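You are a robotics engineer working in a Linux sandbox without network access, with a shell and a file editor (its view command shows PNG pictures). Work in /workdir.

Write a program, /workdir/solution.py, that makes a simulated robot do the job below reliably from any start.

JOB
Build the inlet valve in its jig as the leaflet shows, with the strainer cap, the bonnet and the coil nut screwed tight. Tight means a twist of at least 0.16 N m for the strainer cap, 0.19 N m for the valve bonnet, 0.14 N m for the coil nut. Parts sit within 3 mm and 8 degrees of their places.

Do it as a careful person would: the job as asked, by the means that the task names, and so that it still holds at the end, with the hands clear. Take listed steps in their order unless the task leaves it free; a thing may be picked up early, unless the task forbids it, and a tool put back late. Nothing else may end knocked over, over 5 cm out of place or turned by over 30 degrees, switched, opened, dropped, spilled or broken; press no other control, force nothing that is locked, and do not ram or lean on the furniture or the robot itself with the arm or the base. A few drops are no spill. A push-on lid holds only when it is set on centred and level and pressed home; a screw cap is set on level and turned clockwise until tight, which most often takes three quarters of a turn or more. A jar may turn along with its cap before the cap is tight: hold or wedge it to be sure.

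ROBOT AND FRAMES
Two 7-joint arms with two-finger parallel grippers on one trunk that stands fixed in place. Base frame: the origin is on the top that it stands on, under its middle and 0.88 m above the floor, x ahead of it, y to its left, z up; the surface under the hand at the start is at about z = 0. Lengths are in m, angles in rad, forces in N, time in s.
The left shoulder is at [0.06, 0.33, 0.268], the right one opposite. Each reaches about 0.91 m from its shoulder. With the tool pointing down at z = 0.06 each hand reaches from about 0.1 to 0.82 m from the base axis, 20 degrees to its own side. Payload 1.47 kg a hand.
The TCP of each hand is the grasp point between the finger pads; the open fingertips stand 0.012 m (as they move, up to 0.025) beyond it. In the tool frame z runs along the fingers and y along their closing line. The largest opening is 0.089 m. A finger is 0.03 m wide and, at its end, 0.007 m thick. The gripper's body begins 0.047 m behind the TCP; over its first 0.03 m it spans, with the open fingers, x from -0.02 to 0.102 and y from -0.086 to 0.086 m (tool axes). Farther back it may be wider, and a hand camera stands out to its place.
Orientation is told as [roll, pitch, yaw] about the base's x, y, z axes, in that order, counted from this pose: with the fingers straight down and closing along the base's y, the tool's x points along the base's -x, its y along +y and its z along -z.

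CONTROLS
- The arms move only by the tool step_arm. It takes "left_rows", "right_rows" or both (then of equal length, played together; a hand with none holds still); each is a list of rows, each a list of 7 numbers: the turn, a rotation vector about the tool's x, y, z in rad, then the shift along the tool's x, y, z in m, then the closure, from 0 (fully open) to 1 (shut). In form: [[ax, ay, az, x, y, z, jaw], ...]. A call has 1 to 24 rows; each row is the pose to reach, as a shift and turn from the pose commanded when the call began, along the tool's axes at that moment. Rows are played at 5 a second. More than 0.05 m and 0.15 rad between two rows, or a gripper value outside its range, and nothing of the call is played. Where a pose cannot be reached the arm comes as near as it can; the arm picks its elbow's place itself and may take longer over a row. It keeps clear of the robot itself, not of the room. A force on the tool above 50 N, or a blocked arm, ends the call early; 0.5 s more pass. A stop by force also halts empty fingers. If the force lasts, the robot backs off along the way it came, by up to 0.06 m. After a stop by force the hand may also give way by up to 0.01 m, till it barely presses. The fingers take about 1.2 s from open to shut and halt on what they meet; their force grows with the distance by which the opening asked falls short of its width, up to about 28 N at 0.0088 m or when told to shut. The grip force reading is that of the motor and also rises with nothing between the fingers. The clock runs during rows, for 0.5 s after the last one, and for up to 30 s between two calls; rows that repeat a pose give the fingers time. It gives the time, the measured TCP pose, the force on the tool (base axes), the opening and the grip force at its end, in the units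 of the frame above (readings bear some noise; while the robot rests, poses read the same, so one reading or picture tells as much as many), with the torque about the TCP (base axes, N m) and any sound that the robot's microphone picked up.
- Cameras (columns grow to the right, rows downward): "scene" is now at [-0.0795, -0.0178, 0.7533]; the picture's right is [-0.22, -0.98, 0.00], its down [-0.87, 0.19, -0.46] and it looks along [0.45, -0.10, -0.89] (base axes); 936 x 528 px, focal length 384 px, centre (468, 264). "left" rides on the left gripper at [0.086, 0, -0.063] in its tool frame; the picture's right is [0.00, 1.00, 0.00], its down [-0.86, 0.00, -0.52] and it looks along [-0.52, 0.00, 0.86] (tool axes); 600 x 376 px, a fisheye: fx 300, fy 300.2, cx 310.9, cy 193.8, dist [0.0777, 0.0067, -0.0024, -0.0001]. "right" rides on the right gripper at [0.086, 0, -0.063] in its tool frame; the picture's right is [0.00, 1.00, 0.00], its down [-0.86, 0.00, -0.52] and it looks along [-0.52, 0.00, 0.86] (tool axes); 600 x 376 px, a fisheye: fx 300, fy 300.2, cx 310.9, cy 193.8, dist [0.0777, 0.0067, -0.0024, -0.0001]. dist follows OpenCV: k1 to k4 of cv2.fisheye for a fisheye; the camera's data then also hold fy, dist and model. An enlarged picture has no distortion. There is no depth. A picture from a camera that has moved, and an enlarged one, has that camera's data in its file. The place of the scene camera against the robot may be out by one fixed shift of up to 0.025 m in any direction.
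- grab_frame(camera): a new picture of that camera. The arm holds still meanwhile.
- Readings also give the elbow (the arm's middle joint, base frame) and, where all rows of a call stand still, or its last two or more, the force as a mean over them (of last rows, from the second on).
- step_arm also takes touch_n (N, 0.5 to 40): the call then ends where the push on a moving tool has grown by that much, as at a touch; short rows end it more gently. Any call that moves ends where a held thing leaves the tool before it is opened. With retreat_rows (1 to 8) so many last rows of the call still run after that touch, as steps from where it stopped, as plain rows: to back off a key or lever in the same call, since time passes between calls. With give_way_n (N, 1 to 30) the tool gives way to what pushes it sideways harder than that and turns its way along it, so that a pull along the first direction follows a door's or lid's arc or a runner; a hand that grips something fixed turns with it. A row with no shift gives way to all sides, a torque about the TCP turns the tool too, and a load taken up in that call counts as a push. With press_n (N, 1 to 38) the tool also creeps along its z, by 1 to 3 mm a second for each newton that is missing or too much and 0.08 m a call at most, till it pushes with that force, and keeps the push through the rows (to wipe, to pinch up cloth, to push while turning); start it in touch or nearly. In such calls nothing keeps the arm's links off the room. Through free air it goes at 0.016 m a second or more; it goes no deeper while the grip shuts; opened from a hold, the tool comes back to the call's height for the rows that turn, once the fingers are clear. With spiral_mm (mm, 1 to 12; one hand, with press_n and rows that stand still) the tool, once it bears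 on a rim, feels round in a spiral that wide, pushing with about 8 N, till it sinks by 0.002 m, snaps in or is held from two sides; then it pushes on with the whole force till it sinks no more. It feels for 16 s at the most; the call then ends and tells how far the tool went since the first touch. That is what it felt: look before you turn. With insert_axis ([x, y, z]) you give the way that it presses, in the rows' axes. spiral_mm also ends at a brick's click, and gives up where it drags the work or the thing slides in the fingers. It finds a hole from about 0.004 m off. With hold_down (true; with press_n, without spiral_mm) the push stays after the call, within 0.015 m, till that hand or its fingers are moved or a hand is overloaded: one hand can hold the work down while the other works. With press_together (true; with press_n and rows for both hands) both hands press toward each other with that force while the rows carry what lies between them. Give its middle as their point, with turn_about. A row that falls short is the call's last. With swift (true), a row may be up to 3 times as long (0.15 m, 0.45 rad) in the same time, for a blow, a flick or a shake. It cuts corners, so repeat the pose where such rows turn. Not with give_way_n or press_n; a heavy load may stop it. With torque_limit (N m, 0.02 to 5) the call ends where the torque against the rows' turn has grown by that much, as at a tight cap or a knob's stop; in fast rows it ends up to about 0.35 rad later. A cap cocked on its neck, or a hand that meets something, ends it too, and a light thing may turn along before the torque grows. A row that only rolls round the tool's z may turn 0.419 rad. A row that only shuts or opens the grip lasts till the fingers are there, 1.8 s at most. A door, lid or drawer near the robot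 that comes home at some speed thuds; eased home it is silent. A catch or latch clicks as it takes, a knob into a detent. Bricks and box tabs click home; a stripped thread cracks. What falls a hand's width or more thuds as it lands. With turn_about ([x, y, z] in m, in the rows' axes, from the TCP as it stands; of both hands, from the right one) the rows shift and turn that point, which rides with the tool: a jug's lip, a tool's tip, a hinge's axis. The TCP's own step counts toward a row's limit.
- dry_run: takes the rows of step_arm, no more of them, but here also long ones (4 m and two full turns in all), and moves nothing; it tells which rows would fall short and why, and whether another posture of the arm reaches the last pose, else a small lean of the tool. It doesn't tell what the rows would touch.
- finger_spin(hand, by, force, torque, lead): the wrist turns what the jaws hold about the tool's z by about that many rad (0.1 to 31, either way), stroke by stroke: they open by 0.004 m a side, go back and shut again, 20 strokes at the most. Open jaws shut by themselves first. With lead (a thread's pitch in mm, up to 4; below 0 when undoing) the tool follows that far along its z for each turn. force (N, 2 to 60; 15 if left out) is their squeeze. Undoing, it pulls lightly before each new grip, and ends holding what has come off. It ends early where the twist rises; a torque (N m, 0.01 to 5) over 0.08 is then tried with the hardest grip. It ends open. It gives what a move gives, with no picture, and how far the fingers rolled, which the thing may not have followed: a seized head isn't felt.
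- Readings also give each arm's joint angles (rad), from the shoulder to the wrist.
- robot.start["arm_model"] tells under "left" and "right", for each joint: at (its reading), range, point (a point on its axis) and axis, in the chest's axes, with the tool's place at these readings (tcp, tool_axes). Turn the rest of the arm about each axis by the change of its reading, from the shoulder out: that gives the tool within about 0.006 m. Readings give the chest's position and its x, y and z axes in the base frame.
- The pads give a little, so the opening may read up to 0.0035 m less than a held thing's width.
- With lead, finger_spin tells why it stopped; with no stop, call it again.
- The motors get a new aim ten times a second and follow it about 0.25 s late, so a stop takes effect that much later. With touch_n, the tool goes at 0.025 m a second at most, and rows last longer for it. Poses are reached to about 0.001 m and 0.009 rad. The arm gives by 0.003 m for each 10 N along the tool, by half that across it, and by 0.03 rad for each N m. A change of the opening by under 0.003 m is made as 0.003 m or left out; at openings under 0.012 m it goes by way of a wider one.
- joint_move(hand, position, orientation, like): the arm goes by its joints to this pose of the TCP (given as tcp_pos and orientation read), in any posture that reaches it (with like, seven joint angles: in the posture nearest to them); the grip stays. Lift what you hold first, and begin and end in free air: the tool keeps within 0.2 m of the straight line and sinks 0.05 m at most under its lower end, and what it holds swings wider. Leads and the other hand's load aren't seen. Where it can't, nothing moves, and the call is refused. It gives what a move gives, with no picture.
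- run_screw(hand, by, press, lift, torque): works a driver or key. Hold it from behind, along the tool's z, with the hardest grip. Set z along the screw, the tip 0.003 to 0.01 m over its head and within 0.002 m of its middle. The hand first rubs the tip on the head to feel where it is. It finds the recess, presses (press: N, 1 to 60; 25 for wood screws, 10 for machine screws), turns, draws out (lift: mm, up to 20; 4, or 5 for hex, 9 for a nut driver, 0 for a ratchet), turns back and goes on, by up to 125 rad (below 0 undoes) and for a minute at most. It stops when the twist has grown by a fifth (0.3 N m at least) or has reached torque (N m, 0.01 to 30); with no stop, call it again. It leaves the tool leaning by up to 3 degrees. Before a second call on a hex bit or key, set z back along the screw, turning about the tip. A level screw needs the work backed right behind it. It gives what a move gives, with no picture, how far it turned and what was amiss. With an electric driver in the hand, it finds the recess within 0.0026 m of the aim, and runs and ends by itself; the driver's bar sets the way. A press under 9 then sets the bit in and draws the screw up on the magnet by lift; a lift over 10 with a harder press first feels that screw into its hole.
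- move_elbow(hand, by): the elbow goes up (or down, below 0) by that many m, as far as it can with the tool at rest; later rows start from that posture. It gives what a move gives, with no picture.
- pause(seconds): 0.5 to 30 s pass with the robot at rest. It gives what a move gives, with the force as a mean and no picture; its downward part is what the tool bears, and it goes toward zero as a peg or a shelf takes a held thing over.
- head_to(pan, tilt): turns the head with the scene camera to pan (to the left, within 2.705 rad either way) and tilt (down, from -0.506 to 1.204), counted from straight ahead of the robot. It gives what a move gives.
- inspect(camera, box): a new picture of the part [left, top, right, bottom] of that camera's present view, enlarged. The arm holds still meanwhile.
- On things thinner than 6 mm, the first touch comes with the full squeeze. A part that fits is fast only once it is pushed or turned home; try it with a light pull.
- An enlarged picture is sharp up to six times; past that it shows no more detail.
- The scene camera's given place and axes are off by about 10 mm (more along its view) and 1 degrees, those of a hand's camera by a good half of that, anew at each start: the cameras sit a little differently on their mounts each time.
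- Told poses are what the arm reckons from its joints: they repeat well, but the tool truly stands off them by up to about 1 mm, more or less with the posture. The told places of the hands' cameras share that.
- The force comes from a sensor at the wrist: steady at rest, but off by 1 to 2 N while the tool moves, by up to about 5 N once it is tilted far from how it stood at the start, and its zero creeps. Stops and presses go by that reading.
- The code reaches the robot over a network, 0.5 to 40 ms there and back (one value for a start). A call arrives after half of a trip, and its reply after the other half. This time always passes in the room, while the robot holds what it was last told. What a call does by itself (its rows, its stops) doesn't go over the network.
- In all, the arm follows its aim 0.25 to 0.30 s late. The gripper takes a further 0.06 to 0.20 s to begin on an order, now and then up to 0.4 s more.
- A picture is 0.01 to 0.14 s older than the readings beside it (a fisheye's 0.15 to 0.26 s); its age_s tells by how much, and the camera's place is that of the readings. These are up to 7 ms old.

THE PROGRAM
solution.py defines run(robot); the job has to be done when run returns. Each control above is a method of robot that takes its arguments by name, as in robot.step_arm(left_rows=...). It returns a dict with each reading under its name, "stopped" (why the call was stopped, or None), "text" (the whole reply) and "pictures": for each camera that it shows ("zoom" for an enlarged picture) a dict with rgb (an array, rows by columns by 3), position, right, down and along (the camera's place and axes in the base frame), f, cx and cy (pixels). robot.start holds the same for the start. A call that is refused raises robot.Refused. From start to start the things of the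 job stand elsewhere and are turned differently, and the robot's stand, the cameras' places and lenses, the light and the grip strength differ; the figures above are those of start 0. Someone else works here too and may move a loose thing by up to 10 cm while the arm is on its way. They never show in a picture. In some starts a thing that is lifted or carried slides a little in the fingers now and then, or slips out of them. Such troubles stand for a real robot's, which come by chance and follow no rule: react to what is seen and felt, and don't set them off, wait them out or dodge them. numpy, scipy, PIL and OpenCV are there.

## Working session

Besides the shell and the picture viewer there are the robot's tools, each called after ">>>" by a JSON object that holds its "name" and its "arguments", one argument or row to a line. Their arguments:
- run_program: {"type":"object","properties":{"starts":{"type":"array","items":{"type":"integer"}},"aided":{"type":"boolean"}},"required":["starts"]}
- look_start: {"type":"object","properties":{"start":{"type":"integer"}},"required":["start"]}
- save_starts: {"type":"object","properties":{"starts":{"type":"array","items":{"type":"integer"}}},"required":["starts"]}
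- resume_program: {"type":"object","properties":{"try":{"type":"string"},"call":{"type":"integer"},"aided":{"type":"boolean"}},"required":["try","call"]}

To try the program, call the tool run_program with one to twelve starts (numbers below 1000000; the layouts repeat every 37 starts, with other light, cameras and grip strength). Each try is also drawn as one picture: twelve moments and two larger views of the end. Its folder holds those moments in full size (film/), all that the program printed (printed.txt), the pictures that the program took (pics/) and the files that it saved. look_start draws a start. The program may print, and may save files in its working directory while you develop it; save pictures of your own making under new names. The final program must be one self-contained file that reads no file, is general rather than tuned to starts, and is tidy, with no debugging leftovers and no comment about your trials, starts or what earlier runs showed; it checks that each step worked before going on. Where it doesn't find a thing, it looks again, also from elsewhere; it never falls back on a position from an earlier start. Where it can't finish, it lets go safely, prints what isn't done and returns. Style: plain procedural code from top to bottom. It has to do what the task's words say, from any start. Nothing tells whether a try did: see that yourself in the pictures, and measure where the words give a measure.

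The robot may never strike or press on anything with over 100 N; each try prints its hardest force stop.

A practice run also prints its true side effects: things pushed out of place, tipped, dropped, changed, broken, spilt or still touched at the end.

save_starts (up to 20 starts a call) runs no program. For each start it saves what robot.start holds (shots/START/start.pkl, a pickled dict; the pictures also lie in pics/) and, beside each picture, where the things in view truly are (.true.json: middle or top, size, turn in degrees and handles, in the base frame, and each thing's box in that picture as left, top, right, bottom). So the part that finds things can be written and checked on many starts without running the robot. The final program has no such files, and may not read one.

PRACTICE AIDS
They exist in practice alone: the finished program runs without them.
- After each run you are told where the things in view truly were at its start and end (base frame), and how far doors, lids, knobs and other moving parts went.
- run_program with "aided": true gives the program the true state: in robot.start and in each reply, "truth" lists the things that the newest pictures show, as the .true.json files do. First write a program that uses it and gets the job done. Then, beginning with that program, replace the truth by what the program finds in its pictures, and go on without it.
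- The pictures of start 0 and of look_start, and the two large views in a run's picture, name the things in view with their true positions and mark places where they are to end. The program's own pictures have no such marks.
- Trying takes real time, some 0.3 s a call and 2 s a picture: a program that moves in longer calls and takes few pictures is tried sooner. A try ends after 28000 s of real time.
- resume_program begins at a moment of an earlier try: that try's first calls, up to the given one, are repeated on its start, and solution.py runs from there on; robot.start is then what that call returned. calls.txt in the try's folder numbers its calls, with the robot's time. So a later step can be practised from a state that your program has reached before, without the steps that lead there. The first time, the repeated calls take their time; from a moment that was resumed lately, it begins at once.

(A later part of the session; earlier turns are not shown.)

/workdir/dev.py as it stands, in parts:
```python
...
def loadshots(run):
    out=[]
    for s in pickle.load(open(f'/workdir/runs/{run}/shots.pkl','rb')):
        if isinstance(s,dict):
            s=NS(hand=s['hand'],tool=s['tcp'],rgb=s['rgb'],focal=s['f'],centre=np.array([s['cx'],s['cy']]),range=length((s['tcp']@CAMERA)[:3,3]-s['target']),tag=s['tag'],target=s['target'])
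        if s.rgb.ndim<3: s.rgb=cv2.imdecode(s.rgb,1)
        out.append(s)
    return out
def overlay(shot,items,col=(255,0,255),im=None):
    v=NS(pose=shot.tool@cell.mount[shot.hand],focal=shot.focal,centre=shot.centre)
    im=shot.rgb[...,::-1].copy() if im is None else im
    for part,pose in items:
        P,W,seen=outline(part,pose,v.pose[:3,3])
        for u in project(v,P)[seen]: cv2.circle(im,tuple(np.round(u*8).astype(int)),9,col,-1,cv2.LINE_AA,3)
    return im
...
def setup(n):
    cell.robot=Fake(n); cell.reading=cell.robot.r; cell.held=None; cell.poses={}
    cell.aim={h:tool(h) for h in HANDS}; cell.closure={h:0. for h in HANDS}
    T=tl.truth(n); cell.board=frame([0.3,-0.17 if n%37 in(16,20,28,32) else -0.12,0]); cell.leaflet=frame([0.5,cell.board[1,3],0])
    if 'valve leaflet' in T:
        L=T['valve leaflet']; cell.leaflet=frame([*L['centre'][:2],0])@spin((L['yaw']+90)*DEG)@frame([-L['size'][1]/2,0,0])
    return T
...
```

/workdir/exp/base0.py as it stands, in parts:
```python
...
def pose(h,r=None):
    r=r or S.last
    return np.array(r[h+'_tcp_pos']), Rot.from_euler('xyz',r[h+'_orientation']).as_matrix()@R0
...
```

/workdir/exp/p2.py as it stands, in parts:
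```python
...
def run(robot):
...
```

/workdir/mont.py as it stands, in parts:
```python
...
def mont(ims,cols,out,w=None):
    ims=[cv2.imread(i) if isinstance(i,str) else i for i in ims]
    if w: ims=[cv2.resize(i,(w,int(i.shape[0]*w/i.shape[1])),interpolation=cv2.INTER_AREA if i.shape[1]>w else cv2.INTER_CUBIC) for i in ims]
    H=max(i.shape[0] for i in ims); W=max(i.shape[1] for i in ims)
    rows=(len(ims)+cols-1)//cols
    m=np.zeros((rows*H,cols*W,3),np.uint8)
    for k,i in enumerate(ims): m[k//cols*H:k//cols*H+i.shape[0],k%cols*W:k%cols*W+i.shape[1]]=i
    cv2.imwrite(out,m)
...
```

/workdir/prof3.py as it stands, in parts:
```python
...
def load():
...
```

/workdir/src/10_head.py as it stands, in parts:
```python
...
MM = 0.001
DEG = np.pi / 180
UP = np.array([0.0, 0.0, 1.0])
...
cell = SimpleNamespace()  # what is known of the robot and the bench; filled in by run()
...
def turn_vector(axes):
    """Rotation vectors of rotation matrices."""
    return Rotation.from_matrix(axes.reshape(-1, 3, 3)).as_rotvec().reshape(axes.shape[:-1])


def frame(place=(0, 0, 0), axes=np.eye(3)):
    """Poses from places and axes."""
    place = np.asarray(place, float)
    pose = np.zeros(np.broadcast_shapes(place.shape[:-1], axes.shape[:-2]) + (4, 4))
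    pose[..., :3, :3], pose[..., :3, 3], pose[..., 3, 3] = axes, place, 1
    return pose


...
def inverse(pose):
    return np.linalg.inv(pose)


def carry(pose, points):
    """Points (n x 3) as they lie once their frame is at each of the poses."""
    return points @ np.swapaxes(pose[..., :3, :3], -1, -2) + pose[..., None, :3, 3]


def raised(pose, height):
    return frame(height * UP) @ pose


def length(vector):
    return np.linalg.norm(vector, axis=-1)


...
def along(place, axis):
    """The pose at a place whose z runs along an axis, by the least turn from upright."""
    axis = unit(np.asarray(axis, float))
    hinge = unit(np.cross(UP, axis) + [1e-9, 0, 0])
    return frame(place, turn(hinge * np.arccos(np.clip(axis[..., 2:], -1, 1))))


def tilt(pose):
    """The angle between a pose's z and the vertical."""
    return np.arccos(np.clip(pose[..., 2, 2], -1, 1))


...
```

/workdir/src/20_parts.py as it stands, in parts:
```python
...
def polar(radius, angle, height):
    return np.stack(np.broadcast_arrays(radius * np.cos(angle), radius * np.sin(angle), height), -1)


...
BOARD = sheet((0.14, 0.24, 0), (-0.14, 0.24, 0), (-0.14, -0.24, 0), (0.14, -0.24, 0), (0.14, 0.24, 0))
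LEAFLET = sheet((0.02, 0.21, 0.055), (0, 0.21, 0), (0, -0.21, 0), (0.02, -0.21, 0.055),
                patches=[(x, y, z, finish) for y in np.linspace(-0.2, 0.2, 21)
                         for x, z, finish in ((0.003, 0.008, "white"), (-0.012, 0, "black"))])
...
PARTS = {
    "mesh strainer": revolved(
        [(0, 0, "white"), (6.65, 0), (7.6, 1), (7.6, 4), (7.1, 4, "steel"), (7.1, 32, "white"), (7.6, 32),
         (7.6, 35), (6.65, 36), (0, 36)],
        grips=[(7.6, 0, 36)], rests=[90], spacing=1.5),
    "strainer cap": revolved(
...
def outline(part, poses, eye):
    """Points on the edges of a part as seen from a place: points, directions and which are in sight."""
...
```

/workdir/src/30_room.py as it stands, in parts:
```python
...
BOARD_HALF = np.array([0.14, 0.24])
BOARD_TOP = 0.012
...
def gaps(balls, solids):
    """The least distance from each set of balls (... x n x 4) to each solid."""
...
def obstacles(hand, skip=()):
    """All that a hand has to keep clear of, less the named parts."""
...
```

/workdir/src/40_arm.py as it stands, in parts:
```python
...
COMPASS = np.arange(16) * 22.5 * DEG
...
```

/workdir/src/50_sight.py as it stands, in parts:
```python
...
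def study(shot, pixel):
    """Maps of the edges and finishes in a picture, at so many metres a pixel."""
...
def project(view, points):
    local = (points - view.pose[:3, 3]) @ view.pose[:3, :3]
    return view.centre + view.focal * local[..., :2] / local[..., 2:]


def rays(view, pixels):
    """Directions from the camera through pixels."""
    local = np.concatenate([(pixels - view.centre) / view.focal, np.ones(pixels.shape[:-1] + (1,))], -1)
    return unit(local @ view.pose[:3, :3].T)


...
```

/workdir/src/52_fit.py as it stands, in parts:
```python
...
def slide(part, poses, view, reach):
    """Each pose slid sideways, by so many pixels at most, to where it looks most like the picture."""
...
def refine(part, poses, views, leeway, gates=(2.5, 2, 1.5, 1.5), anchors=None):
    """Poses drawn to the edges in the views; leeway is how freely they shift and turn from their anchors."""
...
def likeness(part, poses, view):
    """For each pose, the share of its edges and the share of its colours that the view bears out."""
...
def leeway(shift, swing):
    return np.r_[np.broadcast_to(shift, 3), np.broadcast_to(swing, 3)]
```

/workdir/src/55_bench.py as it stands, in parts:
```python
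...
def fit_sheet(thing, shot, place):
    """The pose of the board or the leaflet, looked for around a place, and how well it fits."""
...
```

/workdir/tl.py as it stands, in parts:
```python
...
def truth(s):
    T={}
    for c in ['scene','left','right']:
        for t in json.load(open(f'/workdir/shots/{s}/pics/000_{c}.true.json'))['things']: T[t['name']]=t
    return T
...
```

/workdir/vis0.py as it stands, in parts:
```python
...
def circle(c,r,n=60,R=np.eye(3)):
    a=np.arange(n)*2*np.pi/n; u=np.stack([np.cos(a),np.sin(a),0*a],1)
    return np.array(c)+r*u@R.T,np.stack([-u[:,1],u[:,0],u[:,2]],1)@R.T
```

```bash
cd /workdir; cat src/52_fit.py src/55_bench.py exp/p2.py dev.py tl.py mont.py build.py
```

```text
# ---------------------------------------------------------------- fitting outlines

def best_shifts(view, pixels, layers, weights, reach):
    """For each pattern of weighted pixels in the view's maps, the shift that matches best, and how well."""
    side = 2 * reach + 1
    padded = np.pad(view.maps, ((0, 0), (reach, reach), (reach, reach)))
    windows = np.lib.stride_tricks.sliding_window_view(padded, (side, side), (1, 2))
    shifts, matches = [], []
    for spots, weight in zip(pixels, np.float32(weights * in_frame(view, pixels))):
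        used = weight != 0
        columns, rows = spots[used].round().astype(int).T
        match = weight[used] @ windows[layers[used], rows, columns].reshape(-1, side * side)
        shifts.append(np.divmod(match.argmax(), side)[::-1])
        matches.append(match.max())
    return np.array(shifts) - reach, np.array(matches)


def slide(part, poses, view, reach):
    """Each pose slid sideways, by so many pixels at most, to where it looks most like the picture."""
    eye = view.pose[:3, 3]
    points, ways, seen = outline(part, poses, eye)
    pixels, normals, squarely = traced(view, points, ways)
    edges = doubled(normals) * shares(seen * squarely)[..., None]
    skin, facing = surface(part, poses, eye)
    layers = np.r_[np.repeat([0, 1], points.shape[1]), 2 + part.skin[:, 5].astype(int)]
    shifts, matches = best_shifts(view, np.concatenate([pixels, pixels, project(view, skin)], 1), layers,
                                  np.c_[edges[..., 0], edges[..., 1], 0.4 * shares(facing)], reach)
    ray = rays(view, project(view, poses[:, :3, 3]) + shifts)
    return frame(eye + ray * (poses[:, 2:3, 3] - eye[2]) / ray[:, 2:], poses[:, :3, :3]), matches


def shares(weights):
    return weights / (weights.sum(-1, keepdims=True) + 1e-9)


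def refine(part, poses, views, leeway, gates=(2.5, 2, 1.5, 1.5), anchors=None):
    """Poses drawn to the edges in the views; leeway is how freely they shift and turn from their anchors."""
    anchors = poses if anchors is None else anchors
    for gate in gates:
        places, axes = poses[:, :3, 3], poses[:, :3, :3]
        back = np.c_[anchors[:, :3, 3] - places, turn_vector(anchors[:, :3, :3] @ np.swapaxes(axes, 1, 2))]
        normal, pull = np.diag(1 / leeway ** 2), back / leeway ** 2
        for view in views:
            points, ways, seen = outline(part, poses, view.pose[:3, 3])
            pixels, normals, squarely = traced(view, points, ways)
            offsets, clarity = nearest_edges(view, pixels, normals, gate)
            planes = np.concatenate([view.focal * normals, ((view.centre - pixels) * normals).sum(-1)[..., None]], -1)
            planes = planes @ view.pose[:3, :3].T / ((points - view.pose[:3, 3]) @ view.pose[:3, 2:3])
            slopes = np.concatenate([planes, np.cross(points - places[:, None], planes)], -1)
            weighted = np.swapaxes(slopes * (clarity * seen * squarely * in_frame(view, pixels))[..., None], 1, 2)
            normal, pull = normal + weighted @ slopes, pull + (weighted @ offsets[..., None])[..., 0]
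        step = np.linalg.solve(normal, pull[..., None])[..., 0]
        poses = frame(places + step[:, :3], turn(step[:, 3:]) @ axes)
    return poses


def likeness(part, poses, view):
    """For each pose, the share of its edges and the share of its colours that the view bears out."""
    points, ways, seen = outline(part, poses, view.pose[:3, 3])
    pixels, normals, squarely = traced(view, points, ways)
    clarity = nearest_edges(view, pixels, normals, 1.5)[1]
    skin, facing = surface(part, poses, view.pose[:3, 3])
    spots = project(view, skin)
    columns, rows = np.moveaxis(spots.round().astype(int).clip(0, len(view.tensor) - 1), -1, 0)
    colours = view.maps[2 + part.skin[:, 5].astype(int), rows, columns]
    return ((clarity * shares(seen * squarely * in_frame(view, pixels))).sum(-1),
            (colours * shares(facing * in_frame(view, spots))).sum(-1))


def leeway(shift, swing):
    return np.r_[np.broadcast_to(shift, 3), np.broadcast_to(swing, 3)]


# ---------------------------------------------------------------- finding the bench and the cameras' mounts

VALVE = frame([-0.035, 0.006, 0.0295])  # midway between the middles of the ports, from the board's middle
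PORTS = {"large port": frame([0, -0.034, 0]), "small port": frame([0, 0.034, 0])}


def fit_sheet(thing, shot, place):
    """The pose of the board or the leaflet, looked for around a place, and how well it fits."""
    poses = np.concatenate([frame(place + lift * UP) @ spin(np.arange(-30, 31, 2) * DEG) for lift in (-0.015, 0, 0.015)])
    poses, matches = slide(thing, poses, study(shot, 4 * MM), 45)
    poses = poses[np.argsort(-matches)[:6]]
    for pixel in (4 * MM, 2 * MM):
        view = study(shot, pixel)
        poses = refine(thing, poses, [view], np.array([0.02, 0.02, 0.01, 1e-4, 1e-4, 0.1]))
    edges, colours = likeness(thing, poses, view)
    return poses[(edges + colours).argmax()], edges[(edges + colours).argmax()]


def fit_mount(hand, shots):
    """Works out where a hand's camera sits, and where the valve is, from pictures of the empty ports."""
    def ports(guess):
        return cell.board @ VALVE @ frame(guess[6:9]) @ spin(guess[9]) @ np.array(list(PORTS.values()))

    def necks(poses):
        return carry(poses, PARTS["large port"].half * UP[None])[:, 0]

    def misses(guess):
        for shot, view in zip(shots, views):
            view.pose = shot.tool @ CAMERA @ nudge(guess[:6])
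        errors = [project(view, necks(ports(guess))) - pixels for view, pixels in zip(views, sightings)]
        return np.r_[np.ravel(errors) * pixel, 0.2 * guess[8]] / MM

    guess = np.zeros(10)
    for pixel, reaches, depths in ((1.2 * MM, (28, 7), np.arange(-24, 25, 8)), (0.6 * MM, (7, 7), [-3, 0, 3]),
                                   (0.3 * MM, (3, 3), [0]), (0.3 * MM, (2, 2), [0])):
        cell.mount[hand] = CAMERA @ nudge(guess[:6])
        views, sightings = [study(shot, pixel) for shot in shots], []
        for view in views:
            found, drift = [], np.zeros(3)
            for name, pose, reach in zip(PORTS, ports(guess), reaches):
                poses = frame(drift + np.outer(depths, view.pose[:3, 2]) * MM) @ pose
                poses, matches = slide(PARTS[name], poses, view, reach)
                found.append(refine(PARTS[name], poses[[matches.argmax()]], [view], leeway(5 * pixel, 0.5 * DEG))[0])
                drift = found[-1][:3, 3] - pose[:3, 3]
            sightings.append(project(view, necks(np.array(found))))
        guess = least_squares(misses, guess, x_scale=MM, loss="soft_l1", f_scale=0.5 * pixel / MM).x
    cell.mount[hand] = CAMERA @ nudge(guess[:6])
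    cell.poses.update(zip(PORTS, ports(guess)))
    return misses(guess).std() * MM
import pickle, time
def run(robot):
    t0=time.time(); shots=[]
    cell.robot=robot; cell.reading=robot.start; cell.held=None; cell.poses={}; cell.board=cell.leaflet=None
    cell.aim={h:tool(h) for h in HANDS}; cell.closure={h:0. for h in HANDS}; cell.mount={h:CAMERA for h in HANDS}
    TT={}
    def truth():
        tr=cell.reading.get('truth') or []
        for t in (tr['things'] if isinstance(tr,dict) else tr): TT[t['name']]=t
    def keep(s,tag,target):
        truth()
        if s: s.tag=tag; s.target=np.array(target); shots.append(s)
        else: print('no view',tag,target)
    truth()
    P=np.array([0.3,-0.1,0.]); keep(look_at('left',P,0.4,0.55),'over',P); order('pause',seconds=0.5); truth()
    cell.board=frame([*TT['valve kit board']['centre'][:2],0])
    park('right')
    P=carry(cell.board,np.array([[0.2,0,0]]))[0]; keep(look_at('left',P,0.35,0.48,side=np.array([-0.4,0,1])),'leaflet',P); order('pause',seconds=0.5); truth()
    L=TT['valve leaflet']; cell.leaflet=frame([*L['centre'][:2],0])@spin((L['yaw']+90)*DEG)@frame([-L['size'][1]/2,0,0])
    V=carry(cell.board,np.array([[-0.035,0.006,0.047]]))[0]
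    for h in ('left','right'):
        if h=='right': park('left')
        for lean,az,d in [(31,180,0.3),(31,90,0.17),(0,0,0.2),(31,0,0.18),(48,-45,0.26),(31,-90,0.17)]:
            keep(look_at(h,V,0.075,d,side=polar(np.sin(lean*DEG),az*DEG,np.cos(lean*DEG))),'valve',V)
    for x,y in [(-.095,-.175),(.095,-.175),(.095,0),(.095,.175),(-.095,.175),(-.095,0)]:
        P=carry(cell.board,np.array([[x,y,0.012]]))[0]; keep(look_at('right',P,0.135,0.36),'tile',P)
    for s in shots: s.rgb=cv2.imencode('.png',s.rgb)[1]
    pickle.dump(shots,open('shots.pkl','wb')); pickle.dump(TT,open('truth.pkl','wb')); print(len(shots),time.time()-t0,cell.reading['t'])
import glob,pickle,sys,json,time
from types import SimpleNamespace as NS
for f in sorted(glob.glob('/workdir/src/*.py')): exec(compile(open(f).read(),f,'exec'),globals())
from mont import mont
np.set_printoptions(suppress=True,linewidth=170,precision=4)
def loadshots(run):
    out=[]
    for s in pickle.load(open(f'/workdir/runs/{run}/shots.pkl','rb')):
        if isinstance(s,dict):
            s=NS(hand=s['hand'],tool=s['tcp'],rgb=s['rgb'],focal=s['f'],centre=np.array([s['cx'],s['cy']]),range=length((s['tcp']@CAMERA)[:3,3]-s['target']),tag=s['tag'],target=s['target'])
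        if s.rgb.ndim<3: s.rgb=cv2.imdecode(s.rgb,1)
        out.append(s)
    return out
def overlay(shot,items,col=(255,0,255),im=None):
    v=NS(pose=shot.tool@cell.mount[shot.hand],focal=shot.focal,centre=shot.centre)
    im=shot.rgb[...,::-1].copy() if im is None else im
    for part,pose in items:
        P,W,seen=outline(part,pose,v.pose[:3,3])
        for u in project(v,P)[seen]: cv2.circle(im,tuple(np.round(u*8).astype(int)),9,col,-1,cv2.LINE_AA,3)
    return im
cell.mount={h:CAMERA for h in HANDS}; cell.wood={h:np.zeros(3) for h in HANDS}
import tl
class Fake:
    Refused=RuntimeError
    def __init__(s,n):
        s.start=tl.start(n); s.r={k:v for k,v in s.start.items() if k!='pictures'}; s.log=[]
    def setq(s,h,q):
        T=chain(h,np.array(q))[0]; s.r=dict(s.r); s.r[h+'_joint angles']=list(q); s.r[h+'_tcp_pos']=T[:3,3]
        s.r[h+'_orientation']=Rotation.from_matrix(T[:3,:3]@TOOL_DOWN).as_euler('xyz'); s.r['stopped']=None; return s.r
    def joint_move(s,hand,position,like,orientation): s.log.append((hand,np.round(like,2))); return s.setq(hand,like)
    def pause(s,seconds): return s.r
def setup(n):
    cell.robot=Fake(n); cell.reading=cell.robot.r; cell.held=None; cell.poses={}
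    cell.aim={h:tool(h) for h in HANDS}; cell.closure={h:0. for h in HANDS}
    T=tl.truth(n); cell.board=frame([0.3,-0.17 if n%37 in(16,20,28,32) else -0.12,0]); cell.leaflet=frame([0.5,cell.board[1,3],0])
    if 'valve leaflet' in T:
        L=T['valve leaflet']; cell.leaflet=frame([*L['centre'][:2],0])@spin((L['yaw']+90)*DEG)@frame([-L['size'][1]/2,0,0])
    return T
def put(h,p,yaw,pitch=0):
    q,ok=postures(h,pointing_down(p,yaw,pitch)); assert ok; cell.reading=cell.robot.setq(h,q); cell.aim[h]=tool(h)
import json,pickle
PARTS=['mesh strainer','strainer cap','valve diaphragm','valve plunger','plunger spring','valve bonnet','solenoid coil','coil nut']
def truth(s):
    T={}
    for c in ['scene','left','right']:
        for t in json.load(open(f'/workdir/shots/{s}/pics/000_{c}.true.json'))['things']: T[t['name']]=t
    return T
def start(s): return pickle.load(open(f'/workdir/shots/{s}/start.pkl','rb'))
import sys,cv2,numpy as np
def mont(ims,cols,out,w=None):
    ims=[cv2.imread(i) if isinstance(i,str) else i for i in ims]
    if w: ims=[cv2.resize(i,(w,int(i.shape[0]*w/i.shape[1])),interpolation=cv2.INTER_AREA if i.shape[1]>w else cv2.INTER_CUBIC) for i in ims]
    H=max(i.shape[0] for i in ims); W=max(i.shape[1] for i in ims)
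    rows=(len(ims)+cols-1)//cols
    m=np.zeros((rows*H,cols*W,3),np.uint8)
    for k,i in enumerate(ims): m[k//cols*H:k//cols*H+i.shape[0],k%cols*W:k%cols*W+i.shape[1]]=i
    cv2.imwrite(out,m)
if __name__=='__main__':
    mont(sys.argv[4:],int(sys.argv[2]),sys.argv[1],int(sys.argv[3]) or None)
import sys,glob
s=''.join(open(f).read() for f in sorted(glob.glob('/workdir/src/*.py')))
for f in sys.argv[1:]: s+='\n'+open(f).read()
open('/workdir/solution.py','w').write(s.rstrip()+'\n')
```

View /workdir/start0/pics/000_scene.png

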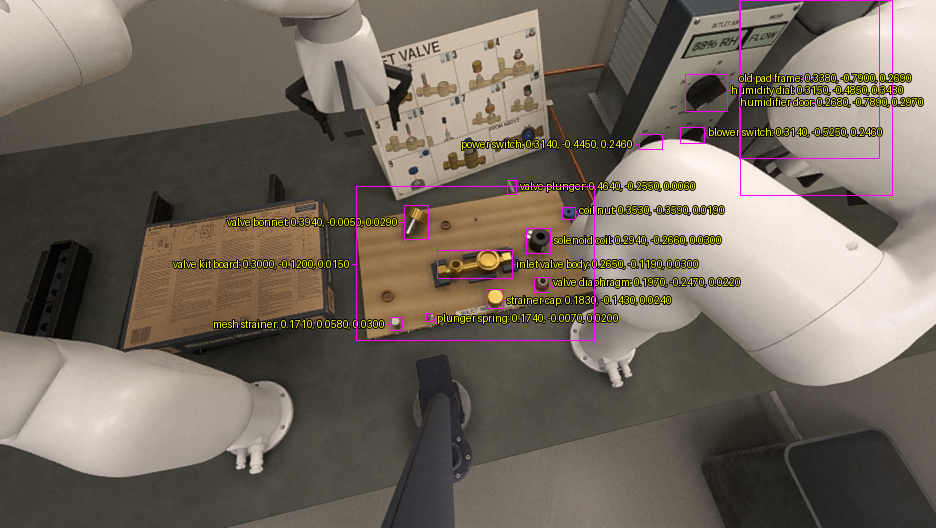

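```bash
cd /workdir; python3 -c "
import tl
T=tl.truth(2)
for k,v in T.items(): print(k,{a:b for a,b in v.items() if a not in('name','box')})
"; ls runs/013_start37 runs/013_start37/pics | head -40; cat show.py
```

```text
mesh strainer {'centre': [0.352, 0.091, 0.03], 'size': [0.015, 0.015, 0.036], 'yaw': 136.0, 'tilt': 0, 'foot_top_z': [0.012, 0.048]}
valve diaphragm {'centre': [0.354, -0.151, 0.022], 'size': [0.032, 0.032, 0.02], 'yaw': -43.0, 'tilt': 0, 'foot_top_z': [0.012, 0.032]}
valve plunger {'centre': [0.204, -0.039, 0.033], 'size': [0.013, 0.013, 0.042], 'yaw': 57.0, 'tilt': 0, 'foot_top_z': [0.012, 0.054]}
plunger spring {'centre': [0.285, -0.266, 0.02], 'size': [0.012, 0.012, 0.016], 'yaw': 63.0, 'tilt': 0, 'foot_top_z': [0.012, 0.028]}
solenoid coil {'centre': [0.384, -0.359, 0.03], 'size': [0.042, 0.05, 0.036], 'yaw': -142.0, 'tilt': 0, 'foot_top_z': [0.012, 0.049]}
strainer cap {'centre': [0.266, 0.117, 0.024], 'size': [0.032, 0.032, 0.024], 'yaw': 102.0, 'tilt': 0, 'foot_top_z': [0.012, 0.036]}
valve bonnet {'centre': [0.205, -0.344, 0.029], 'size': [0.05, 0.05, 0.071], 'yaw': -161.0, 'tilt': 113, 'foot_top_z': [-0.008, 0.066]}
coil nut {'centre': [0.282, -0.009, 0.019], 'size': [0.028, 0.028, 0.014], 'yaw': -149.0, 'tilt': 0, 'foot_top_z': [0.012, 0.026]}
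humidifier door {'centre': [0.268, -0.789, 0.297], 'handles': [[0.225, -0.639, 0.28]], 'moves': 'turns', 'axis': [0.0, 0.0, 1.0], 'pivot': [0.272, -0.981, 0.058], 'now': 0.1, 'shut_open': [0.0, 112.0]}
blower switch {'centre': [0.314, -0.525, 0.246], 'handles': [[0.306, -0.525, 0.246]], 'moves': 'turns', 'axis': [1.0, 0.0, 0.0], 'pivot': [0.324, -0.525, 0.246], 'now': 0.0, 'shut_open': [0.0, 70.0]}
humidity dial {'centre': [0.315, -0.485, 0.348], 'handles': [[0.306, -0.485, 0.348]], 'moves': 'turns', 'axis': [1.0, 0.0, 0.0], 'pivot': [0.324, -0.485, 0.348], 'now': 0.0, 'shut_open': [0.0, 270.0]}
valve leaflet {'centre': [0.622, -0.021, 0.133], 'size': [0.42, 0.193, 0.265], 'yaw': -87.0, 'tilt': 0, 'foot_top_z': [0.0, 0.265]}
power switch {'centre': [0.314, -0.445, 0.246], 'handles': [[0.306, -0.445, 0.246]], 'moves': 'turns', 'axis': [1.0, 0.0, 0.0], 'pivot': [0.324, -0.445, 0.246], 'now': 0.0, 'shut_open': [0.0, 70.0]}
water valve lever {'centre': [0.206, -0.475, 0.065], 'handles': [[0.194, -0.475, 0.067]], 'moves': 'turns', 'axis': [0.0, 0.0, 1.0], 'pivot': [0.25, -0.475, 0.061], 'now': 0.0, 'shut_open': [0.0, 90.0]}
valve kit board {'centre': [0.3, -0.12, 0.015], 'size': [0.48, 0.28, 0.03], 'yaw': -90.0, 'tilt': 0, 'foot_top_z': [0.0, 0.03]}
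inlet valve body {'centre': [0.265, -0.119, 0.03], 'size': [0.154, 0.048, 0.035], 'yaw': -90.0, 'tilt': 0, 'foot_top_z': [0.012, 0.047]}
runs/013_start37:
cal.pkl
calls.txt
film
film.png
pics
printed.txt
shots.pkl
solution.py
truth.pkl

runs/013_start37/pics:
000_left.json
000_left.png
000_right.json
000_right.png
000_scene.json
000_scene.png
003_zoom.json
003_zoom.png
012_zoom.json
012_zoom.png
016_zoom.json
016_zoom.png
020_zoom.json
020_zoom.png
024_zoom.json
024_zoom.png
029_zoom.json
029_zoom.png
034_zoom.json
034_zoom.png
038_zoom.json
038_zoom.png
046_zoom.json
046_zoom.png
049_zoom.json
049_zoom.png
053_zoom.json
053_zoom.png
import sys,pickle,cv2
from mont import mont
S=pickle.load(open(sys.argv[1]+'/shots.pkl','rb'))
if len(sys.argv)==2: print([(i,s['tag']) for i,s in enumerate(S)]); sys.exit()
ims=[]
for i in map(int,sys.argv[4:]):
    im=S[i]['rgb'][...,::-1].copy(); cv2.putText(im,str(i),(5,30),0,1,(255,0,255),2); ims.append(im)
mont(ims,int(sys.argv[2]),'pics/a.png',int(sys.argv[3]))
```

```bash
cd /workdir; cat > t2.py <<'E'
from dev import *
S=loadshots('013_start60')
mont([s.rgb[...,::-1] for s in S if s.tag=='tile'],3,'pics/a.png',600)
for s in S:
    if s.tag=='tile': print(s.rgb.shape,s.focal,s.range,s.range/s.focal*1e3)
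E
python3 t2.py
```

```text
(600, 600, 3) 742.4 0.35990988046824557 0.4847924036479601
(600, 600, 3) 742.4 0.3599932065905485 0.4849046424980449
(600, 600, 3) 741.6 0.3595784501340924 0.48486846026711483
(600, 600, 3) 742.4 0.3599687540795742 0.48487170538735747
(600, 600, 3) 742.4 0.3601930136988891 0.4851737792280295
(600, 600, 3) 742.4 0.3599926423175522 0.4849038824320477
```

View /workdir/pics/a.png

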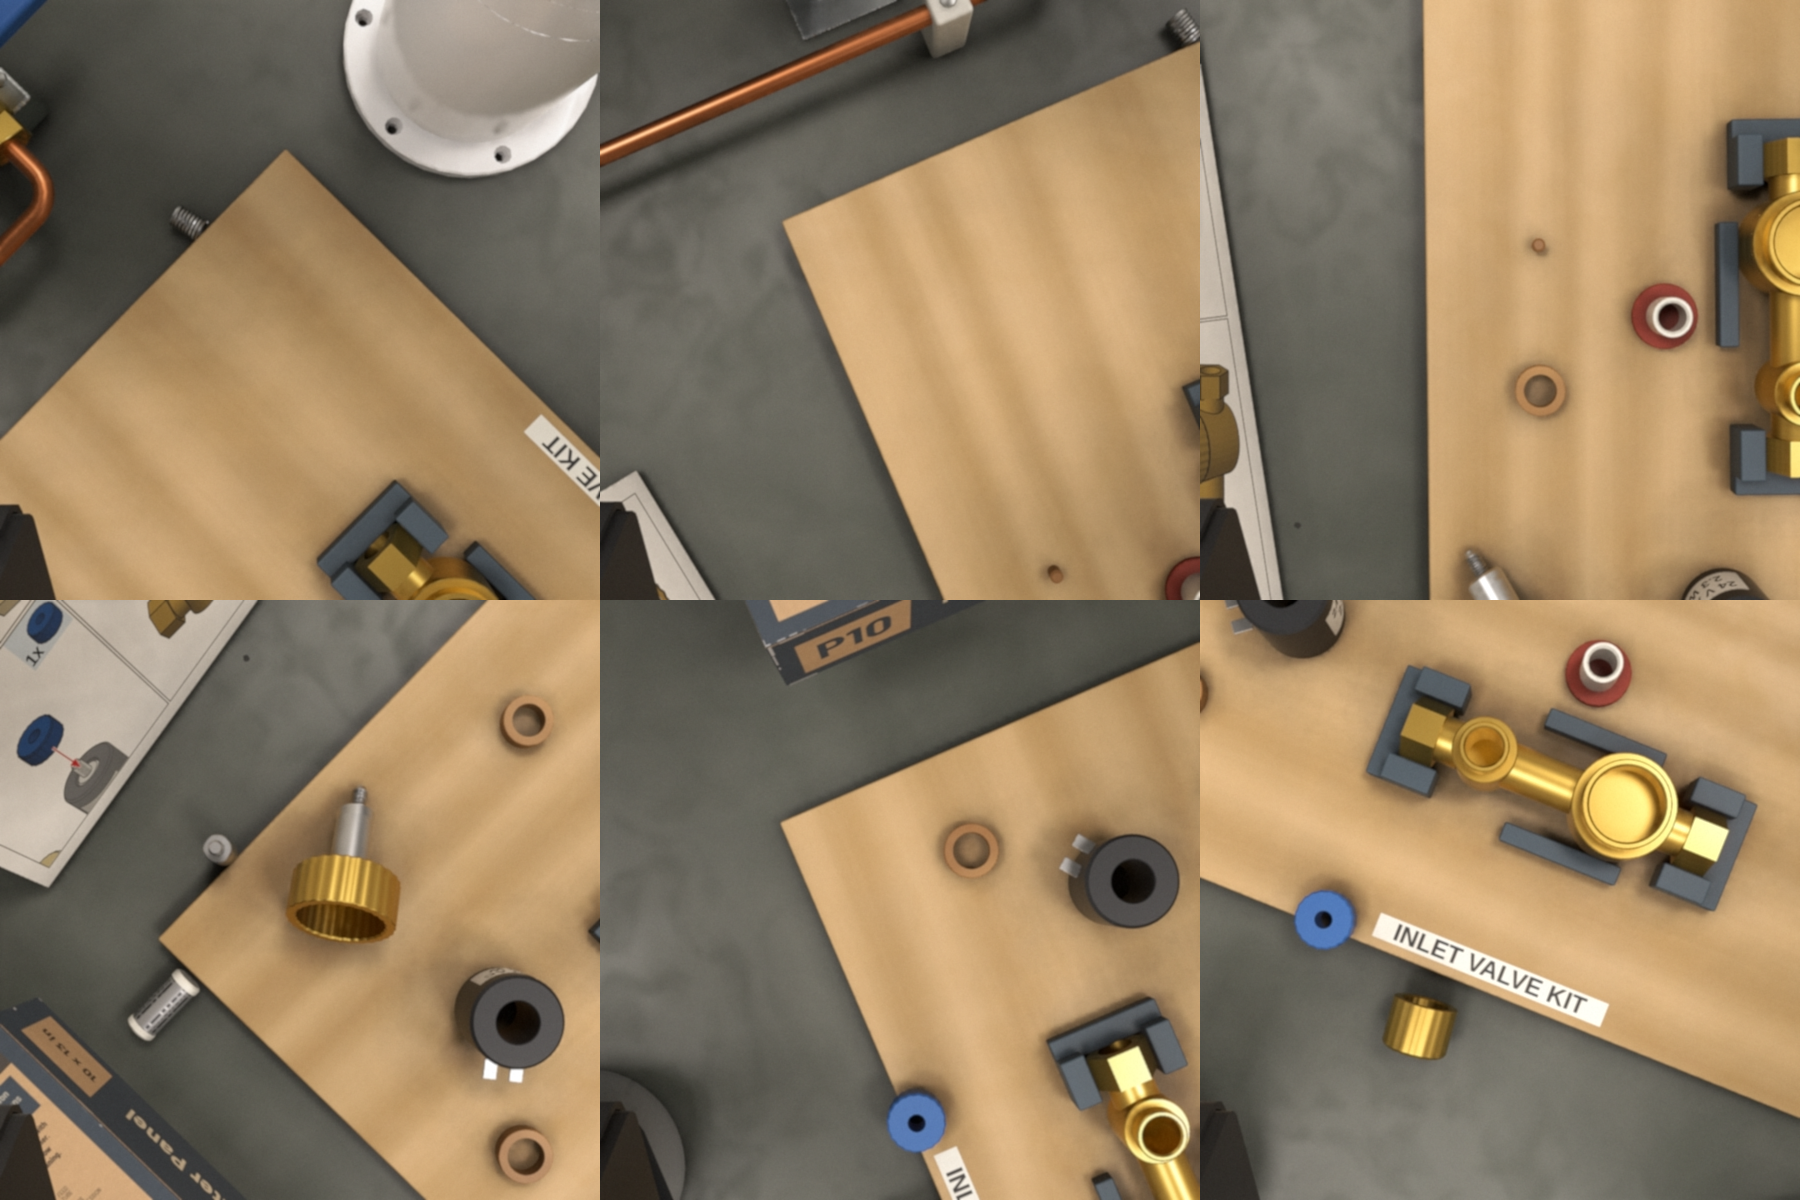

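```bash
cd /workdir; cat >> dev.py <<'E'
NAMES=list(PARTS)[:8]
def useRun(run):
    b,l,m,w,p=pickle.load(open(f'/workdir/runs/{run}/cal.pkl','rb'))
    n=int(run.split('start')[1]); setup(n%37)
    cell.board,cell.leaflet,cell.mount,cell.wood,cell.poses=b,l,m,w,dict(p)
    return loadshots(run),tl.truth(n%37)
E
cat > t2.py <<'E'
from dev import *
out=[]
for n in range(37):
    T=tl.truth(n); P={k:np.array(T[k]['centre']) for k in NAMES if k in T}
    ds=sorted((length(P[a][:2]-P[b][:2])-PARTS[a].radius-PARTS[b].radius,a,b) for a in P for b in P if a<b)
    out.append((round(ds[0][0]*1e3),n,ds[0][1],ds[0][2],len(P)))
print(sorted(out)[:12])
for r in (37,41,53,57,60,65):
    S,T=useRun(f'013_start{r}')
    print(r,cell.wood,cell.board[:3,3],cell.leaflet[:3,3])
    print({k:(T[k]['centre'],T[k]['yaw'],T[k]['tilt']) for k in NAMES if k in T and T[k]['tilt']>2})
E
python3 t2.py
```

```text
[(23, 19, 'plunger spring', 'strainer cap', 8), (24, 33, 'solenoid coil', 'valve bonnet', 8), (24, 35, 'coil nut', 'valve plunger', 8), (25, 25, 'coil nut', 'plunger spring', 8), (26, 1, 'mesh strainer', 'valve plunger', 8), (26, 11, 'mesh strainer', 'solenoid coil', 8), (27, 6, 'plunger spring', 'valve diaphragm', 8), (28, 8, 'mesh strainer', 'valve plunger', 8), (28, 15, 'coil nut', 'valve plunger', 8), (29, 29, 'plunger spring', 'solenoid coil', 8), (30, 23, 'valve bonnet', 'valve plunger', 8), (31, 18, 'strainer cap', 'valve bonnet', 8)]
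37 {'right': array([ 0.1802, -0.3267,  4.9904], dtype=float32), 'left': array([ 0.1813, -0.3391,  4.9488], dtype=float32)} [ 0.299  -0.1094  0.    ] [ 0.538  -0.1838 -0.0122]
{'valve plunger': ([0.464, -0.255, 0.006], -86.0, 90), 'valve bonnet': ([0.394, -0.005, 0.029], 140.0, 113)}
41 {'right': array([ 0.1869, -0.3403,  4.852 ], dtype=float32), 'left': array([ 0.1629, -0.3001,  4.7707], dtype=float32)} [ 0.2953 -0.1148  0.    ] [ 0.5295 -0.112   0.0012]
{'valve diaphragm': ([0.114, -0.167, 0.012], -175.0, 113), 'valve bonnet': ([0.096, -0.062, 0.017], 132.0, 113)}
53 {'right': array([ 0.1701, -0.2992,  4.9558], dtype=float32), 'left': array([ 0.1048, -0.2595,  4.9488], dtype=float32)} [ 0.3042 -0.1803  0.    ] [ 0.517  -0.2064 -0.0001]
{'valve bonnet': ([0.478, -0.158, 0.017], -91.0, 113), 'solenoid coil': ([0.221, -0.453, 0.019], 170.0, 90)}
57 {'right': array([ 0.1427, -0.3102,  4.9972], dtype=float32), 'left': array([ 0.1656, -0.3109,  4.8442], dtype=float32)} [ 0.3002 -0.1683  0.    ] [ 0.5237 -0.0603  0.0029]
{'mesh strainer': ([0.135, -0.107, 0.008], -90.0, 90), 'strainer cap': ([0.342, 0.088, 0.016], 4.0, 90), 'valve diaphragm': ([0.226, 0.078, 0.018], -113.0, 45), 'valve bonnet': ([0.197, -0.036, 0.029], 4.0, 113)}
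60 {'right': array([ 0.19  , -0.3122,  5.0562], dtype=float32), 'left': array([ 0.1788, -0.3192,  5.0039], dtype=float32)} [ 0.2933 -0.1175  0.    ] [ 0.5292 -0.0676  0.0002]
{'mesh strainer': ([0.415, 0.142, 0.008], 0.0, 90), 'strainer cap': ([0.133, -0.098, 0.016], -83.0, 90), 'plunger spring': ([0.219, -0.37, 0.006], -167.0, 90), 'valve bonnet': ([0.402, 0.025, 0.029], -56.0, 113)}
65 {'right': array([ 0.1649, -0.2776,  4.8442], dtype=float32), 'left': array([ 0.2025, -0.3072,  4.8752], dtype=float32)} [ 0.2964 -0.1815  0.    ] [ 0.5114 -0.1079 -0.0014]
{'valve diaphragm': ([0.452, 0.012, 0.016], -73.0, 31), 'valve plunger': ([0.461, -0.276, 0.006], -90.0, 90), 'valve bonnet': ([0.295, 0.008, 0.029], -135.0, 113), 'coil nut': ([0.15, -0.111, 0.012], -70.0, 47)}
```

```bash
cd /workdir; cat > src/60_search.py <<'E'


# ---------------------------------------------------------------- finding the parts

def ring_of_axes(tilts, step):
    """Directions at the given tilts, about a step apart."""
    return np.array([polar(np.sin(lean), yaw, np.cos(lean)) for lean in tilts
                     for yaw in np.linspace(0, 2 * np.pi, int(2 * np.pi * np.sin(lean) / step) + 1, endpoint=False)])


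def ground(places):
    """The height of the board or the bench at places."""
    local = carry(inverse(cell.board), np.reshape(places, (-1, 3))).reshape(np.shape(places))
    return BOARD_TOP * (np.abs(local[..., :2]) < BOARD_HALF).all(-1)


def depth_below(part, poses):
    """How far the lowest point of a part is below its middle."""
    lean = tilt(poses)[..., None]
    return (part.corners[:, 0] * np.sin(lean) - part.corners[:, 1] * np.cos(lean)).max(-1)


def size(part):
    return np.hypot(part.radius, part.half)


def ways_to_lie(part, place, eye):
    """Poses in which a part may rest or lean where a place is seen."""
    axes = ring_of_axes(np.r_[0, part.rests], 10 * DEG)
    floors = np.unique(ground(place + polar(size(part), COMPASS, 0)))
    if len(floors) > 1:
        axes = np.r_[axes, ring_of_axes(np.arange(13, 180, 14) * DEG, 14 * DEG)]
    poses = along((0, 0, 0), axes)
    heights = floors.mean() + depth_below(part, poses)
    return frame(eye + np.outer((heights - eye[2]) / (place - eye)[2], place - eye)) @ poses


def likely_places(part, view, solids):
    """Places in a view that have a part's colours and edges of all directions, the likeliest first."""
    colour = view.maps[2 + np.unique(part.skin[:, 5]).astype(int)].max(0)
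    blur = cv2.GaussianBlur(np.dstack([*view.maps[:2], np.hypot(*view.maps[:2]), colour]), (0, 0), 7)
    interest = (blur[..., 2] - 0.7 * np.hypot(blur[..., 0], blur[..., 1])) * blur[..., 3]
    pixels = np.argwhere((interest == cv2.dilate(interest, np.ones((13, 13)))) & (interest > 0.01))
    eye, ways = view.pose[:3, 3], rays(view, pixels[:, ::-1])
    places = eye + ways * (BOARD_TOP + 0.5 * size(part) - eye[2]) / ways[:, 2:]
    line = np.pad(places[:, None] - ways[:, None] * np.arange(0, 0.2, 0.005)[:, None], ((0, 0), (0, 0), (0, 1)))
    in_sight = gaps(line, solids).min(-1) > -3 * MM
    return list(zip(interest[tuple(pixels.T)][in_sight], places[in_sight]))
E
cat > t2.py <<'E'
from dev import *
def prep(r):
    S,T=useRun(f'013_start{r}')
    b,e=fit_sheet(BOARD,S[0],cell.board[:3,3]+BOARD_TOP*UP)
    tiles=[s for s in S if s.tag=='tile']
    for px in (2*MM,1*MM):
        b=refine(BOARD,b[None],[study(s,px) for s in tiles],np.array([0.02,0.02,1e-4,1e-4,1e-4,0.1]),anchors=(frame([*b[:2,3],BOARD_TOP],b[:3,:3]))[None])[0]
    cell.board=raised(b,-b[2,3])
    l,e=fit_sheet(LEAFLET,S[1],cell.board[:3,3]+[0.22,0,0]); cell.leaflet=raised(l,-l[2,3])
    return S,T,tiles
if __name__=='__main__':
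  for r in (37,41,53,57,60,65):
    S,T,tiles=prep(r); print(r,cell.board[:3,3],turn_vector(cell.board[:3,:3])/DEG,cell.leaflet[:3,3])
    solids=obstacles('right'); t=time.time(); o=[]
    for name in NAMES:
        part=PARTS[name]; L=[]
        for s in tiles:
            v=study(s,size(part)/15)
            L+=likely_places(part,v,solids)
        L.sort(key=lambda x:-x[0])
        d=[length(p[:2]-T[name]['centre'][:2]) for i,p in L]
        k=[i for i in range(len(L)) if d[i]<0.8*size(part)+0.004]
        o.append(f"{name.split()[1][:4]}:{k[:2]}/{len(L)} {L[k[0]][0] if k else 0:.2f} {d[k[0]]*1e3 if k else 0:.0f}")
    print('  ',' | '.join(o),round(time.time()-t,1))
E
python3 t2.py
```

```text
37 [ 0.2991 -0.1205  0.    ] [-0.     -0.     -0.0753] [ 0.5378 -0.1839  0.    ]
   stra:[7]/135 0.52 1 | cap:[2, 5]/123 0.46 7 | diap:[0, 1]/143 0.62 4 | plun:[4, 48]/112 0.59 20 | spri:[7, 9]/547 0.71 3 | bonn:[5, 6]/51 0.52 26 | coil:[0, 1]/80 0.53 9 | nut:[0, 1]/151 0.48 2 1.0
41 [ 0.2999 -0.12    0.    ] [-0.     0.    -0.009] [ 0.5295 -0.112   0.    ]
   stra:[15, 34]/143 0.45 2 | cap:[2, 3]/123 0.42 4 | diap:[2]/144 0.44 8 | plun:[37, 43]/110 0.35 5 | spri:[10, 13]/472 0.66 2 | bonn:[0, 4]/40 0.59 16 | coil:[0, 2]/69 0.52 5 | nut:[0, 1]/155 0.46 4 1.0
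53 [ 0.2998 -0.1705  0.    ] [ 0.     -0.0001 -0.1238] [ 0.517  -0.2064  0.    ]
   stra:[33]/152 0.36 7 | cap:[1, 3]/136 0.43 4 | diap:[0, 1]/148 0.64 2 | plun:[11, 15]/117 0.44 13 | spri:[7, 9]/617 0.70 3 | bonn:[4]/40 0.51 24 | coil:[0]/72 0.66 15 | nut:[0, 1]/160 0.53 1 1.0
57 [ 0.3004 -0.1706  0.    ] [-0.     -0.0001 -0.1583] [ 0.5237 -0.0603  0.    ]
   stra:[0, 1]/156 0.74 18 | cap:[0, 3]/137 0.65 10 | diap:[0, 1]/146 0.61 5 | plun:[18]/121 0.45 2 | spri:[8, 17]/567 0.74 3 | bonn:[7, 11]/40 0.49 31 | coil:[0, 1]/67 0.52 6 | nut:[0, 1]/152 0.49 1 1.0
60 [ 0.2998 -0.1204  0.    ] [-0.0002  0.0001 -0.0521] [ 0.5292 -0.0676  0.    ]
   stra:[1, 14]/142 0.67 18 | cap:[1]/132 0.46 11 | diap:[0, 1]/138 0.63 3 | plun:[31]/106 0.41 2 | spri:[14, 17]/514 0.63 7 | bonn:[6, 15]/42 0.47 17 | coil:[1, 2]/75 0.54 4 | nut:[0, 1]/156 0.53 0 1.0
65 [ 0.3001 -0.1697  0.    ] [-0.0001  0.0001 -0.0538] [ 0.5114 -0.1079  0.    ]
   stra:[16, 18]/149 0.48 3 | cap:[4, 5]/121 0.38 7 | diap:[0]/132 0.58 3 | plun:[0, 4]/124 0.62 16 | spri:[11, 13]/580 0.65 3 | bonn:[7, 10]/39 0.47 10 | coil:[0, 1]/79 0.55 4 | nut:[0, 1]/167 0.47 10 1.0
```

```bash
cd /workdir; cat >> src/60_search.py <<'E'


def match_part(part, shot, place, count=4):
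    """The poses of a part that fit a picture best around a place, and how well."""
    coarse, fine = study(shot, size(part) / 15), study(shot, size(part) / 40)
    poses, matches = slide(part, ways_to_lie(part, place, coarse.pose[:3, 3]), coarse, 12)
    poses = poses[np.argsort(-matches)[:count]]
    for view in (coarse, fine):
        poses = refine(part, poses, [view], leeway([5 * MM, 5 * MM, 2 * MM], 5 * DEG))
    edges, colours = likeness(part, poses, fine)
    return poses, edges, colours
E
cat > t3.py <<'E'
from t2 import *
ims=[]; fits=[]
for r in (37,41,53,57,60,65):
    S,T,tiles=prep(r); o=[]
    for name in NAMES:
        part=PARTS[name]; c=np.array(T[name]['centre'])
        s=min(tiles,key=lambda s:length(s.target[:2]-c[:2]))
        t=time.time(); P,e,k=match_part(part,s,c,8); b=(e+0.4*k).argmax()
        o.append(f"{name.split()[1][:4]}:{e[b]:.2f},{k[b]:.2f} d{length(P[b,:2,3]-c[:2])*1e3:.0f} t{tilt(P[b])/DEG:.0f}/{T[name]['tilt']} {time.time()-t:.1f}s")
        v=study(s,1e-5); u=project(v,c).astype(int); h=int(size(part)/0.45e-3)+8
        im=overlay(s,[]); im=cv2.resize(cv2.getRectSubPix(im,(2*h,2*h),tuple(map(float,u))),(200,200),interpolation=cv2.INTER_CUBIC)
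        Q,W,seen=outline(part,P[b],v.pose[:3,3])
        for q in (project(v,Q)[seen]-u+h)*100/h: cv2.circle(im,tuple(np.round(q*8).astype(int)),6,(255,0,255),-1,cv2.LINE_AA,3)
        ims.append(im); fits.append((r,name,tiles.index(s),P[b]))
    print(r,' | '.join(o))
mont(ims,8,'pics/a.png'); pickle.dump(fits,open('fits.pkl','wb'))
E
python3 t3.py
```

```text
Traceback (most recent call last):
  File "/workdir/t3.py", line 14, in <module>
    ims.append(im); fits.append((r,name,tiles.index(s),P[b]))
                                        ~~~~~~~~~~~^^^
ValueError: The truth value of an array with more than one element is ambiguous. Use a.any() or a.all()
```

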